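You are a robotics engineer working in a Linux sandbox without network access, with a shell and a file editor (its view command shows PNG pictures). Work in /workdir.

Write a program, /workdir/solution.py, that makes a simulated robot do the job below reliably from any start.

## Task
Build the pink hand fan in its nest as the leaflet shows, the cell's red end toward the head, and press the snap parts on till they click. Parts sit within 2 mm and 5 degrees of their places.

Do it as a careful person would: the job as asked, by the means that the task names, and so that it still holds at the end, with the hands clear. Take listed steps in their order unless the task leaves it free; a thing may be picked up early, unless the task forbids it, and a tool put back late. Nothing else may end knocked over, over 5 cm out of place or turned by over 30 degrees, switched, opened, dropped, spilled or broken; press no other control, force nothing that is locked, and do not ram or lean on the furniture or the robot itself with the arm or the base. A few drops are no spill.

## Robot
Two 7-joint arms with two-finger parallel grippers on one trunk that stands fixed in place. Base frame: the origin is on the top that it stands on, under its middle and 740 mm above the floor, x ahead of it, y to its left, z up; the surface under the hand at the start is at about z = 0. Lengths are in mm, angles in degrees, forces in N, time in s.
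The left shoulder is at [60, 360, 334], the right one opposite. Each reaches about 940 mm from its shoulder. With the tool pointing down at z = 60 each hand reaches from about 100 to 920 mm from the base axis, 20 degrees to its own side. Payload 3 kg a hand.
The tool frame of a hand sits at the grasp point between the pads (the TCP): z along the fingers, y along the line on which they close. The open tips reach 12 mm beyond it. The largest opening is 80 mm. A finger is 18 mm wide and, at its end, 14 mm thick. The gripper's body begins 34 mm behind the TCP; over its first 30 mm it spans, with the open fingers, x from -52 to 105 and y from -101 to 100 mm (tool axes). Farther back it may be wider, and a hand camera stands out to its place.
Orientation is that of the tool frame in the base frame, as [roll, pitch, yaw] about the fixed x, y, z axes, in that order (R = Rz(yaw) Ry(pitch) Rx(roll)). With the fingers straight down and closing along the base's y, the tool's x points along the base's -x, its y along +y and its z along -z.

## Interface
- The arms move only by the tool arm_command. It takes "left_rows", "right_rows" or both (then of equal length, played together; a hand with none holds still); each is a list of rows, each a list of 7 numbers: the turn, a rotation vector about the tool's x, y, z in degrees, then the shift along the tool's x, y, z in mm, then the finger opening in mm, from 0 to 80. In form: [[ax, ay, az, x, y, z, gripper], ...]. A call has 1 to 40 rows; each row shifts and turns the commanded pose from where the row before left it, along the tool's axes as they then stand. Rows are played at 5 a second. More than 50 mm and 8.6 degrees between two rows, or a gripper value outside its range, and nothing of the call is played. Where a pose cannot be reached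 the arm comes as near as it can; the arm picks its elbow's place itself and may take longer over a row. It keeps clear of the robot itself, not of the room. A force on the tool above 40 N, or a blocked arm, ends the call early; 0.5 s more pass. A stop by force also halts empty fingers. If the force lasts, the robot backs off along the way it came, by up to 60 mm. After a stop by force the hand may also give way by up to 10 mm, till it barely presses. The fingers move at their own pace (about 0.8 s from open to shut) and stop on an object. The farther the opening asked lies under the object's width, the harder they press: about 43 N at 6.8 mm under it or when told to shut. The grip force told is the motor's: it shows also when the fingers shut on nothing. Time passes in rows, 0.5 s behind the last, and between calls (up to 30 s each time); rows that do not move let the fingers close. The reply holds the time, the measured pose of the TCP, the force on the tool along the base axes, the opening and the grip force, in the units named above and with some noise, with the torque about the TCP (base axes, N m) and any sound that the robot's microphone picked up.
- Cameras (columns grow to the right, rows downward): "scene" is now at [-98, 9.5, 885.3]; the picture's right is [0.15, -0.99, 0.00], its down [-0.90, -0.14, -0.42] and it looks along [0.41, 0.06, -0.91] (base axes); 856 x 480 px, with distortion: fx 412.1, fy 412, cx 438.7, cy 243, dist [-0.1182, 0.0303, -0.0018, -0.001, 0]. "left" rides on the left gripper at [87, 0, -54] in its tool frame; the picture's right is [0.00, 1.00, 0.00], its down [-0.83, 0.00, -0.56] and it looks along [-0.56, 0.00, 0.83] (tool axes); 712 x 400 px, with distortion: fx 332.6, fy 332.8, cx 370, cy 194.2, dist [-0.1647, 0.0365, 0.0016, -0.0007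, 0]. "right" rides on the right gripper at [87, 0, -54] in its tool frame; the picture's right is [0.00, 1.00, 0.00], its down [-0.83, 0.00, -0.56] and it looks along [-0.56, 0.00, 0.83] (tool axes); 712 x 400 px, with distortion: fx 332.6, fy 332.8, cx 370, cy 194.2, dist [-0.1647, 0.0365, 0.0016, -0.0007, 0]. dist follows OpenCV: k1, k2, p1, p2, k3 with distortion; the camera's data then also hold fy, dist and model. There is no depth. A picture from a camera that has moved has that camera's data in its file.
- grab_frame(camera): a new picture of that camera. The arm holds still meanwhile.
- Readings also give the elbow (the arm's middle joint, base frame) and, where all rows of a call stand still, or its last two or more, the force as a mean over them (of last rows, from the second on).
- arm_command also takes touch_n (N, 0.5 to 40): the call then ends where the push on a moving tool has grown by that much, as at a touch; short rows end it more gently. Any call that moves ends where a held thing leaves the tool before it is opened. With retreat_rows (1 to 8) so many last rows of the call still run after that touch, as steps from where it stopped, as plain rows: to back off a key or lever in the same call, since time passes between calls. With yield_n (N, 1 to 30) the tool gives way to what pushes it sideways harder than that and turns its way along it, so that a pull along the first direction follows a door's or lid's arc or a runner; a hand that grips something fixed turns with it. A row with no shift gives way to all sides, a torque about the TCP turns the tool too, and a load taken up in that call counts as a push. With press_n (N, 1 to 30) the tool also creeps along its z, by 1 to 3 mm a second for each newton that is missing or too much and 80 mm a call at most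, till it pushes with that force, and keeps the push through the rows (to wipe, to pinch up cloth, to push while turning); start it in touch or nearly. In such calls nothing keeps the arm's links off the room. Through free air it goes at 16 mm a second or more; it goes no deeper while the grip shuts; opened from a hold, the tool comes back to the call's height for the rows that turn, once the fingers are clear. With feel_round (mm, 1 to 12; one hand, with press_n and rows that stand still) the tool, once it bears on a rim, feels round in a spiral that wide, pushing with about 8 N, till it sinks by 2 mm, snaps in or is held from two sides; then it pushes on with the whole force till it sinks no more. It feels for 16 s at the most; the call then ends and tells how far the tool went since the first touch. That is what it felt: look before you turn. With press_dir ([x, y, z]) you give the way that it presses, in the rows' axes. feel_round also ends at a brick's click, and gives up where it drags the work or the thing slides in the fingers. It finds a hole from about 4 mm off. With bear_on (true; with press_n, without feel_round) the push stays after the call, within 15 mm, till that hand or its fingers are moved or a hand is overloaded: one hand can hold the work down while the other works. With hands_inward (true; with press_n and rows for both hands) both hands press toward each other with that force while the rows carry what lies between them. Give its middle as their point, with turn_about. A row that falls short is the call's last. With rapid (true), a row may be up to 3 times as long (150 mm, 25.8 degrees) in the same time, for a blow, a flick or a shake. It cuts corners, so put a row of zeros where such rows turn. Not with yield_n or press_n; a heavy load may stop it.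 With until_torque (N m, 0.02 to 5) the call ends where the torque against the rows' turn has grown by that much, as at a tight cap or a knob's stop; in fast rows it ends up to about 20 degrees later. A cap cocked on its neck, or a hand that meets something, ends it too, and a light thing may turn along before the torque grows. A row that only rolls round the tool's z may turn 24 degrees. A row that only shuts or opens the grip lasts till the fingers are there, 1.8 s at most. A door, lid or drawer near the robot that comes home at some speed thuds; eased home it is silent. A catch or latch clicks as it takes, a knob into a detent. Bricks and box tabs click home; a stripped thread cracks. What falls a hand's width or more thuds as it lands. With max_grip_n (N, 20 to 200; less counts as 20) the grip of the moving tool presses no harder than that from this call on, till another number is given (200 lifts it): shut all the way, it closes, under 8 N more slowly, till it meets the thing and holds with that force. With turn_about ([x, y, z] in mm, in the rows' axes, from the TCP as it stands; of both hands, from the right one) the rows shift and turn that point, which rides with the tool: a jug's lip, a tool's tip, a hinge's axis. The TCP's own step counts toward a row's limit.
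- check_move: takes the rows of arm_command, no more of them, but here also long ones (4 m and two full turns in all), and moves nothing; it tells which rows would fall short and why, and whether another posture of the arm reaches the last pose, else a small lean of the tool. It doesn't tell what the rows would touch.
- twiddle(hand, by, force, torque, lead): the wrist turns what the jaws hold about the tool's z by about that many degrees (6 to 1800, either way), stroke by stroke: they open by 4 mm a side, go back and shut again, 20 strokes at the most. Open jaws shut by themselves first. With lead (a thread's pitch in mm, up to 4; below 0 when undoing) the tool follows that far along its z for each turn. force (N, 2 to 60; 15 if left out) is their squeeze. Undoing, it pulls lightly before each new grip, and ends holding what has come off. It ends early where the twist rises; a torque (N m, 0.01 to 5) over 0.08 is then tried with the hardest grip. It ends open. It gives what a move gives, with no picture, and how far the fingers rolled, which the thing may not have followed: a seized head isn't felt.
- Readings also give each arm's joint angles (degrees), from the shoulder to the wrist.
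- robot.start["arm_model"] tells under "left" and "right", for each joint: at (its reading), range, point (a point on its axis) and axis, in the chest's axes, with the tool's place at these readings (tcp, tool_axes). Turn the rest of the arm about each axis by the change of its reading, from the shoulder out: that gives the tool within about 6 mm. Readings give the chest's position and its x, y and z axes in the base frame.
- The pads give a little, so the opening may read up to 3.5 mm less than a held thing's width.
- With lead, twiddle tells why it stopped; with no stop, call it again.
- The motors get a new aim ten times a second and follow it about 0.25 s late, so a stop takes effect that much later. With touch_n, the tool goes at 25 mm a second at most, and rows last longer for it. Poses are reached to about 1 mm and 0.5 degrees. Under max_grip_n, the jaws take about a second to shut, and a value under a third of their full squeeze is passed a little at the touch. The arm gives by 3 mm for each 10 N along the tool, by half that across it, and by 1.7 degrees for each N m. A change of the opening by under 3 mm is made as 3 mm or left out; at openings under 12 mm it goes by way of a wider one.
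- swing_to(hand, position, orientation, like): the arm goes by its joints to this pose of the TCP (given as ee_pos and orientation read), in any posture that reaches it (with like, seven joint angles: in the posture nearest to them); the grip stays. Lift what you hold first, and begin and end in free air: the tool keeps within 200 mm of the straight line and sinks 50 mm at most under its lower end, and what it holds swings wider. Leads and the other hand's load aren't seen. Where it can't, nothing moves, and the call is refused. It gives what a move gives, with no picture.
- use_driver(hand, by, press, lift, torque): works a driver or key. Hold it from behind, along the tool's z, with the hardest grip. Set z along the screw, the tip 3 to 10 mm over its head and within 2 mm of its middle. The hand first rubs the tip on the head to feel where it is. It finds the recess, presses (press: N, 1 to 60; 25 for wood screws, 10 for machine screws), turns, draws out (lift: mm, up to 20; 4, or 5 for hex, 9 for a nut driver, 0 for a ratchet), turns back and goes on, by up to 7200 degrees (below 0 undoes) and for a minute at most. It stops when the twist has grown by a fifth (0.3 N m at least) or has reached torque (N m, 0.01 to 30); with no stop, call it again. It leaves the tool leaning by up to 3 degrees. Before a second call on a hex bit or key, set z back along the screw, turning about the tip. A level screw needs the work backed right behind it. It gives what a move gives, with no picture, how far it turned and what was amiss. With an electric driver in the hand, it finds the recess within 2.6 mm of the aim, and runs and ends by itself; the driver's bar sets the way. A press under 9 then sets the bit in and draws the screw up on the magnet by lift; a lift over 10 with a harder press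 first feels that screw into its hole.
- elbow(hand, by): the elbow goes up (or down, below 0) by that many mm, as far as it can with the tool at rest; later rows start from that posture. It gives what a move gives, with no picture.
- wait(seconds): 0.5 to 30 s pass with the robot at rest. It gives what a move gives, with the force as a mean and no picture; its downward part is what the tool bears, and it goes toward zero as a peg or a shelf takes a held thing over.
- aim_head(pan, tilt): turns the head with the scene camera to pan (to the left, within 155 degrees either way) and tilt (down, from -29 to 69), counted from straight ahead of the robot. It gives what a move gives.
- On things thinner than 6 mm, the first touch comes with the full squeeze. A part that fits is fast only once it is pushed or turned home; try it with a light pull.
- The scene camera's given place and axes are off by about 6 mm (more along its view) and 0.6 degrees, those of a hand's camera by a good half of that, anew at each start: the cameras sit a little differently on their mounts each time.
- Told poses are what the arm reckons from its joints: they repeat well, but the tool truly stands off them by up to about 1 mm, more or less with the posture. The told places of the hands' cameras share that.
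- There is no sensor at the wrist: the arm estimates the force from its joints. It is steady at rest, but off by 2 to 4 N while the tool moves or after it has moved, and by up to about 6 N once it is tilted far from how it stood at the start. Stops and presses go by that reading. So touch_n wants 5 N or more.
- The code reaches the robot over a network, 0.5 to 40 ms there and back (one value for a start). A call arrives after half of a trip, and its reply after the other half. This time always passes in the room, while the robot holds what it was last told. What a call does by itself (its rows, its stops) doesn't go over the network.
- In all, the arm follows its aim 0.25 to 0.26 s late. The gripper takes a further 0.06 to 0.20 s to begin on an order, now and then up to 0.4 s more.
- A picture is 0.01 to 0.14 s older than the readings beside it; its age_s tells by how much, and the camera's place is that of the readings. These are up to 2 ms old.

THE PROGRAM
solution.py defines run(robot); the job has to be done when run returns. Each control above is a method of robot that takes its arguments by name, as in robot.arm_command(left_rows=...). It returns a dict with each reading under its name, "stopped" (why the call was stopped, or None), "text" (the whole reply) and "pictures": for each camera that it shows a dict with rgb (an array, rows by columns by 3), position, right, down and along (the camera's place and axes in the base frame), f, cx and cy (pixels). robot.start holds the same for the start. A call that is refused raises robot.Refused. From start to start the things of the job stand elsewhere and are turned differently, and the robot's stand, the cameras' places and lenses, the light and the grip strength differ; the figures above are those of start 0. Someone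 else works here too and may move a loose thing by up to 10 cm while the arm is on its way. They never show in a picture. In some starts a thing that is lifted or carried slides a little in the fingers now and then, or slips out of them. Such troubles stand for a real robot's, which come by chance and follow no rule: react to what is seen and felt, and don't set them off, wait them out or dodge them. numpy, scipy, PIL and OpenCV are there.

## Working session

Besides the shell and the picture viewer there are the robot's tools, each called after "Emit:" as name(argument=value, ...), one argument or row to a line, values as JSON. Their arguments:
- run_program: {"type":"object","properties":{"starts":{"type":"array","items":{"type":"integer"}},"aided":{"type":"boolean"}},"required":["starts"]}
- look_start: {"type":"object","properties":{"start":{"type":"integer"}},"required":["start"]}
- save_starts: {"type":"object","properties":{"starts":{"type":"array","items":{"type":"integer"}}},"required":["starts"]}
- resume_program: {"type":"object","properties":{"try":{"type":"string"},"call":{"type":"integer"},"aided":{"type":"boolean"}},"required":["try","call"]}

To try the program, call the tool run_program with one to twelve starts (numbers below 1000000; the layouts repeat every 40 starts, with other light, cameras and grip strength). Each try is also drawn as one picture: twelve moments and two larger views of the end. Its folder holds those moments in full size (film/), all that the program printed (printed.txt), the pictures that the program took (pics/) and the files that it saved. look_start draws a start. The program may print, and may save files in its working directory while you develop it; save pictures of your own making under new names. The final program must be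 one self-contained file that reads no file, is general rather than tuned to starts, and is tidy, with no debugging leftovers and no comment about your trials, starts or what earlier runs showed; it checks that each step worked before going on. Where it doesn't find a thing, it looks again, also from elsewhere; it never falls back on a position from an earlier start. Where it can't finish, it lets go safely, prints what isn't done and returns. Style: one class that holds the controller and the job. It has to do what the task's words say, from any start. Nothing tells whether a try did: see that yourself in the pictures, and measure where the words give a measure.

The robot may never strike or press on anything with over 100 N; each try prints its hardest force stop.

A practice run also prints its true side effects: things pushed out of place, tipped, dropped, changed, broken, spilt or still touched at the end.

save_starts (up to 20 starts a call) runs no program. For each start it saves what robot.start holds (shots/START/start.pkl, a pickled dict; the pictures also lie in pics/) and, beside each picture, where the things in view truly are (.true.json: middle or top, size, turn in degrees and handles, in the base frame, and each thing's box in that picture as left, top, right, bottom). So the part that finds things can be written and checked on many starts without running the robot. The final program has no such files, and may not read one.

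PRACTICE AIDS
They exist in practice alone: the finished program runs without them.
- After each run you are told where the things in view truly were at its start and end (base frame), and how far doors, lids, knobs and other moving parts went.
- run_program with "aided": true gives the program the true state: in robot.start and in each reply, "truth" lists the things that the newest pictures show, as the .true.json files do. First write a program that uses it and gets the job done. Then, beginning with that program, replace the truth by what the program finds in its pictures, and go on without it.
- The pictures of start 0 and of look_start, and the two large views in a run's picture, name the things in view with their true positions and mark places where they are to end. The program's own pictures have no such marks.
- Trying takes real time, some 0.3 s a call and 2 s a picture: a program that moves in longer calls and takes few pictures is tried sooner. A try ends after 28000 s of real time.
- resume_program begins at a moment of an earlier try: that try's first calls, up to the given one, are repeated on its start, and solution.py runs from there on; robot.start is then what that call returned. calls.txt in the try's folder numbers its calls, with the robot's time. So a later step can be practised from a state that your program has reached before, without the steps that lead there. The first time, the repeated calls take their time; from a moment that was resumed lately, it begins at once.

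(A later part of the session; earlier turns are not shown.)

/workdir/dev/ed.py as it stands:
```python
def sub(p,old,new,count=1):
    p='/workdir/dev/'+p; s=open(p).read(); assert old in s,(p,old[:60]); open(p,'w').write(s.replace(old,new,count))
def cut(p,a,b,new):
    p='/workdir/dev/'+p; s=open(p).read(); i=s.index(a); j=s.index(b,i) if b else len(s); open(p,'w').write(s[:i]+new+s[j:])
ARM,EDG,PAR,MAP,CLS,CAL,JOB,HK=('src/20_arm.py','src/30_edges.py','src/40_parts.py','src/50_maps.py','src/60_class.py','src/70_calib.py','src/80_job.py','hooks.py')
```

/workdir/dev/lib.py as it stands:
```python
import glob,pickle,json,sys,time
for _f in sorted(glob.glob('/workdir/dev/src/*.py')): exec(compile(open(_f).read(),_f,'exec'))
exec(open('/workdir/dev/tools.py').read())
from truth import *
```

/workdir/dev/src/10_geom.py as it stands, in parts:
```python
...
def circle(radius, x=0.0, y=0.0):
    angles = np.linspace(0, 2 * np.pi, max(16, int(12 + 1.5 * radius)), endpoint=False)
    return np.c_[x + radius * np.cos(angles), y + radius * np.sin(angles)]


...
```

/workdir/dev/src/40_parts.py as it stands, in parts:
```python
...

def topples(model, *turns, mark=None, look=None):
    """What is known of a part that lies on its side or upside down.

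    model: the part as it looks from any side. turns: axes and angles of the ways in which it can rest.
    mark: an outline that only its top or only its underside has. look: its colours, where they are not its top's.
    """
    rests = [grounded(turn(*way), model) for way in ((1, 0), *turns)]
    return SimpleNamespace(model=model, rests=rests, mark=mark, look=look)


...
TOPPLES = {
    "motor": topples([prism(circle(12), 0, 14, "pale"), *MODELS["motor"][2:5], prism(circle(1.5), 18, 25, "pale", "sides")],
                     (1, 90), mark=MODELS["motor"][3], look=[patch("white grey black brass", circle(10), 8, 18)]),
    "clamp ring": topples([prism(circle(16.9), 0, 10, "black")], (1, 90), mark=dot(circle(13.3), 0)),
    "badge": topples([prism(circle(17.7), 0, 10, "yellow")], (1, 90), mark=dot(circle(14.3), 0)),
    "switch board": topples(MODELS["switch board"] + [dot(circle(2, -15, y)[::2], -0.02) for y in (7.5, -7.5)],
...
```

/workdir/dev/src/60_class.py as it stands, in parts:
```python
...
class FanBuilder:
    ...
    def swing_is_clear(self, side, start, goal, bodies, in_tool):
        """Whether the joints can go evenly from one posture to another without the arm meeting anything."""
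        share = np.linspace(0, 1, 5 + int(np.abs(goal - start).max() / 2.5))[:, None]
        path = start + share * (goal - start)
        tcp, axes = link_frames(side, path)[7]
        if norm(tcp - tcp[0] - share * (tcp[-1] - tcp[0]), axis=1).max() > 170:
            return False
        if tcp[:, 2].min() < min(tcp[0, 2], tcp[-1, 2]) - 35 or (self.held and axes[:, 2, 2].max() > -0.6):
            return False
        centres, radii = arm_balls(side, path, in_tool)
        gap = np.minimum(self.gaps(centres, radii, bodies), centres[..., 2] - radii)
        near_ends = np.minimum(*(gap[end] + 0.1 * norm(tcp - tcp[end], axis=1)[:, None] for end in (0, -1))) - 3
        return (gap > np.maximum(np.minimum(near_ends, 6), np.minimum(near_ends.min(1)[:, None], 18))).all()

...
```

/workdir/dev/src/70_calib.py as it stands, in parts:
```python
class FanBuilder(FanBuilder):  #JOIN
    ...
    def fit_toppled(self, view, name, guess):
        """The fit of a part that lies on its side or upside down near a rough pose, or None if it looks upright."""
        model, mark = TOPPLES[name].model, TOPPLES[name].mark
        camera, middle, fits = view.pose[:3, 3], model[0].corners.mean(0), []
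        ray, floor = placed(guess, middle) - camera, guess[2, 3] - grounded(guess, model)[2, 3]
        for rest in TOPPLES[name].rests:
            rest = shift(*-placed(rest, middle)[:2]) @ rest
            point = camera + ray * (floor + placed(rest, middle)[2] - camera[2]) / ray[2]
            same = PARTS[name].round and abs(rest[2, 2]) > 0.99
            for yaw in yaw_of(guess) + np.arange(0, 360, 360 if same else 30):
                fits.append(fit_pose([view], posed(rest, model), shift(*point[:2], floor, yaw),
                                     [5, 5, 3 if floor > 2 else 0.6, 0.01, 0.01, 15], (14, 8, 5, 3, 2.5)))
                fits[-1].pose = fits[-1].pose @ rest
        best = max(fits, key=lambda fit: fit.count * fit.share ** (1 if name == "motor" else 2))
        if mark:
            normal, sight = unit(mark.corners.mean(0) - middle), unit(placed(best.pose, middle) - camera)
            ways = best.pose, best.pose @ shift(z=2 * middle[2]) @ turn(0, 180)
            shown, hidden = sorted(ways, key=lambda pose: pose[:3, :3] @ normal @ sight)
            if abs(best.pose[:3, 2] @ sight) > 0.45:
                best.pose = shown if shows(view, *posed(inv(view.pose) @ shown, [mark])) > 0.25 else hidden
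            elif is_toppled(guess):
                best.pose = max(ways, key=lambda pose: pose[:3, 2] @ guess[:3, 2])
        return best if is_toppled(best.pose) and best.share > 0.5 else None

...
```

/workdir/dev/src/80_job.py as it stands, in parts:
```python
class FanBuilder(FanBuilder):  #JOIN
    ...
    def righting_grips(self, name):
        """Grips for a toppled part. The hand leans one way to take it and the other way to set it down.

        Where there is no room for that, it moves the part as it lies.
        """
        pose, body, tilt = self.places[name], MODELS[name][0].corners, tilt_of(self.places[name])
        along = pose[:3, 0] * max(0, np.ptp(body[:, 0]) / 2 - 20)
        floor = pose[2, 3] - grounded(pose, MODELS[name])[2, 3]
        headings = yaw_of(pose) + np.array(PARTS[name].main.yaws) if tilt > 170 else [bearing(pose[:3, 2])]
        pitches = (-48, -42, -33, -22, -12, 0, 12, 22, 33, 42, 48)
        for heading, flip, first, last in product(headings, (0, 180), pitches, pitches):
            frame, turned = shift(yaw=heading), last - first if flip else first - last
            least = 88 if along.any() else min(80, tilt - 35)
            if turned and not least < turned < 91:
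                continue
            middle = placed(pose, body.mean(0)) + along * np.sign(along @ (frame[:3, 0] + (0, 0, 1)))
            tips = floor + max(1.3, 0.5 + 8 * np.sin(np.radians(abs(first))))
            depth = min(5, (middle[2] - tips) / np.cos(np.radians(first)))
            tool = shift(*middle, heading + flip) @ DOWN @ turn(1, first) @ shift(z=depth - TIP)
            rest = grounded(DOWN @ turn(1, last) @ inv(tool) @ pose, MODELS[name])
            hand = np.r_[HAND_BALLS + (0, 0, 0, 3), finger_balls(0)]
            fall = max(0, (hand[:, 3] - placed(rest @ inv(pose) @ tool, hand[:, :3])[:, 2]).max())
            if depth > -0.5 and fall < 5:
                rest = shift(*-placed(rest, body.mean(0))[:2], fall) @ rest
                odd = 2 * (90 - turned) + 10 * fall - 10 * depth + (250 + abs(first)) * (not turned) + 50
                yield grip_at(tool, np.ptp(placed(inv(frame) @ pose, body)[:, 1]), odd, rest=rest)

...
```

```bash
cd /workdir/dev; cat > /tmp/e.py <<'E'
from ed import *
sub(PAR,'def topples(model, *turns, mark=None, look=None):','def topples(model, *turns, mark=None, look=None, plain=1.0):')
sub(PAR,'''its colours, where they are not its top's.
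''','''its colours, where they are not its top's.
    plain: the share of its outline that stands out; the rest mirrors the mat.
''')
sub(PAR,'mark=mark, look=look)','mark=mark, look=look, plain=plain)')
sub(PAR,'circle(10), 8, 18)]),','circle(10), 8, 18)], plain=0.75),')
sub(CAL,'''        if mark:
            normal''','''        best.share /= TOPPLES[name].plain
        if mark:
            normal''')
sub(JOB,'''        pitches = (-48, -42, -33, -22, -12, 0, 12, 22, 33, 42, 48)
''','''        pitches = (-48, -42, -33, -22, -12, 0, 12, 22, 33, 42, 48, 57)
        least = 88 if along.any() or (tilt > 170 and np.ptp(body[:, 0]) > 30) else min(80, tilt - 35)
''')
sub(JOB,'''            least = 88 if along.any() else min(80, tilt - 35)
''','')
sub(CLS,'axes[:, 2, 2].max() > -0.6','axes[:, 2, 2].max() > -0.5')
E
./ee; OMP_NUM_THREADS=1 timeout 400 python t_top.py only quiet; timeout 170 python t_right.py | grep -E -A1 "^(clamp|badge)"
```

```text
BAD 288 241 39 badge tilt 180 yaw -154 got 2 head -145 err [0.3 2.7 9.6] 0.88 65
BAD 292 241 45 badge tilt 180 yaw 78 got 0 head 46 err [-2.9  3.3  3.8] 1.00 74
BAD 319 249 36 badge tilt 180 yaw -12 got 0 head -177 err [-4.8  0.   2.4] 1.00 74
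BAD 321 249 38 badge tilt 180 yaw -12 got 0 head -12 err [ 1.  -0.7  0.1] 0.72 53
BAD 323 249 40 badge tilt 180 yaw -80 got 0 head 18 err [4.3 4.  2.2] 1.00 74
BAD 324 249 41 badge tilt 180 yaw 56 got 0 head 179 err [-4.7  0.6  2.8] 1.00 74
BAD 325 249 44 badge tilt 180 yaw -102 got 0 head 108 err [-4.2 -0.4  3.4] 1.00 74
BAD 327 249 46 badge tilt 180 yaw -102 got 0 head 7 err [ 0.6 -1.1  0.1] 0.65 48
BAD 283 241 16 clamp ring tilt 180 yaw 69 got 10 head -179 err [ 1.6  0.2 -3.9] 0.61 73
BAD 315 249 21 clamp ring tilt 180 yaw 74 got 0 head -22 err [ 0.4 -0.1  0. ] 0.55 56
BAD 316 249 22 clamp ring tilt 90 NOT FOUND
BAD 330 252 22 clamp ring tilt 180 yaw -64 got 1 head 71 err [-0.   0.4  2.8] 0.55 66
BAD 335 252 29 clamp ring tilt 180 yaw -66 got 0 head -152 err [1.6 1.  0. ] 0.45 41
BAD 350 262 22 clamp ring tilt 180 yaw -122 got 0 head -61 err [ 1.  -0.3  0. ] 0.78 70
BAD 276 262 68 handle shell tilt 90 yaw 135 got 90 head 159 err [-17.4 -14.2   1.2] 0.84 52
BAD 280 262 72 handle shell tilt 90 yaw 135 got 90 head 111 err [-20.3 -21.2   1.5] 0.91 50
BAD 295 241 61 handle shell tilt 90 yaw -44 got 90 head -74 err [-11.3 -13.1   0.8] 0.82 51
BAD 298 241 64 handle shell tilt 90 yaw 135 got 90 head -66 err [-18.2 -20.7   1.1] 0.89 48
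BAD 337 256 99 handle shell tilt 90 yaw 45 got 90 head -163 err [-15.8  14.2  -9.5] 0.67 43
BAD 338 256 100 handle shell tilt 90 yaw 45 got 90 head -71 err [-29.5   3.3  -9.7] 0.63 36
BAD 339 256 101 handle shell tilt 90 yaw 45 got 90 head 126 err [-21.  -13.4  -9.9] 0.67 36
BAD 340 256 102 handle shell tilt 90 yaw 45 got 90 head -162 err [-16.   14.2  -9.6] 0.68 42
BAD 228 249 17 motor tilt 90 yaw 51 got 90 head -152 err [45.2 57.2  0.2] 0.59 30
BAD 306 243 16 motor tilt 90 yaw 45 got 90 head 135 err [-7.   7.9 -0.6] 0.63 35
BAD 301 241 70 push button tilt 180 yaw 170 got 27 head -145 err [1.4 2.1 1.8] 0.78 38
BAD 303 241 72 push button tilt 180 yaw 170 got 29 head -141 err [-1.6 -0.9  0.2] 0.75 36
140 shots 26 bad 0.8325769799096244Traceback (most recent call last):
  File "/workdir/dev/t_right.py", line 8, in <module>
    for k,rest in enumerate(TOPPLES[name][1][1:]):
                            ~~~~~~~~~~~~~^^^
TypeError: 'types.SimpleNamespace' object is not subscriptable
```

```bash
cd /workdir && wc -l dev/src/* && ls dev keep && ls tries 2>/dev/null | tail -5
```

```text
   16 dev/src/00_head.py
   80 dev/src/10_geom.py
  124 dev/src/20_arm.py
  202 dev/src/30_edges.py
  200 dev/src/40_parts.py
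  124 dev/src/50_maps.py
  254 dev/src/60_class.py
  263 dev/src/70_calib.py
  487 dev/src/80_job.py
 1750 total
dev:
backcams.pkl
base.py
build.py
dims.py
e1.py
e2.py
e3.py
e4.py
ed.py
edge.py
ee
f_nest.py
f_parts.py
f_parts2.py
f_parts3.py
fx37.pkl
hooks.py
kin.py
lib.py
mk_top.py
mkresume.py
nest37.pkl
nests.pkl
post.pkl
replay.py
resume.py
sm
src
t.py
t1.py
t2.py
t3.py
t_cal.py
t_det.py
t_dim.py
t_edge.py
t_ex.py
t_fan.py
t_fit.py
t_grip.py
t_held.py
t_leaf.py
t_map.py
t_mot.py
t_nest.py
t_ov.py
t_pics.py
t_pics2.py
t_plan.py
t_r2.py
t_r3.py
t_r41.py
t_r67.py
t_ref.py
t_right.py
t_slide.py
t_spot.py
t_top.py
t_x.py
tl
tools.py
truth.py
tt
v_tmp.py
vt.py
x1.py
x2.py
x3.py
x4.py
x5.py
x6.py
x_top.py

keep:
src_012
src_025
src_026
src_027
src_031
top.pkl
```

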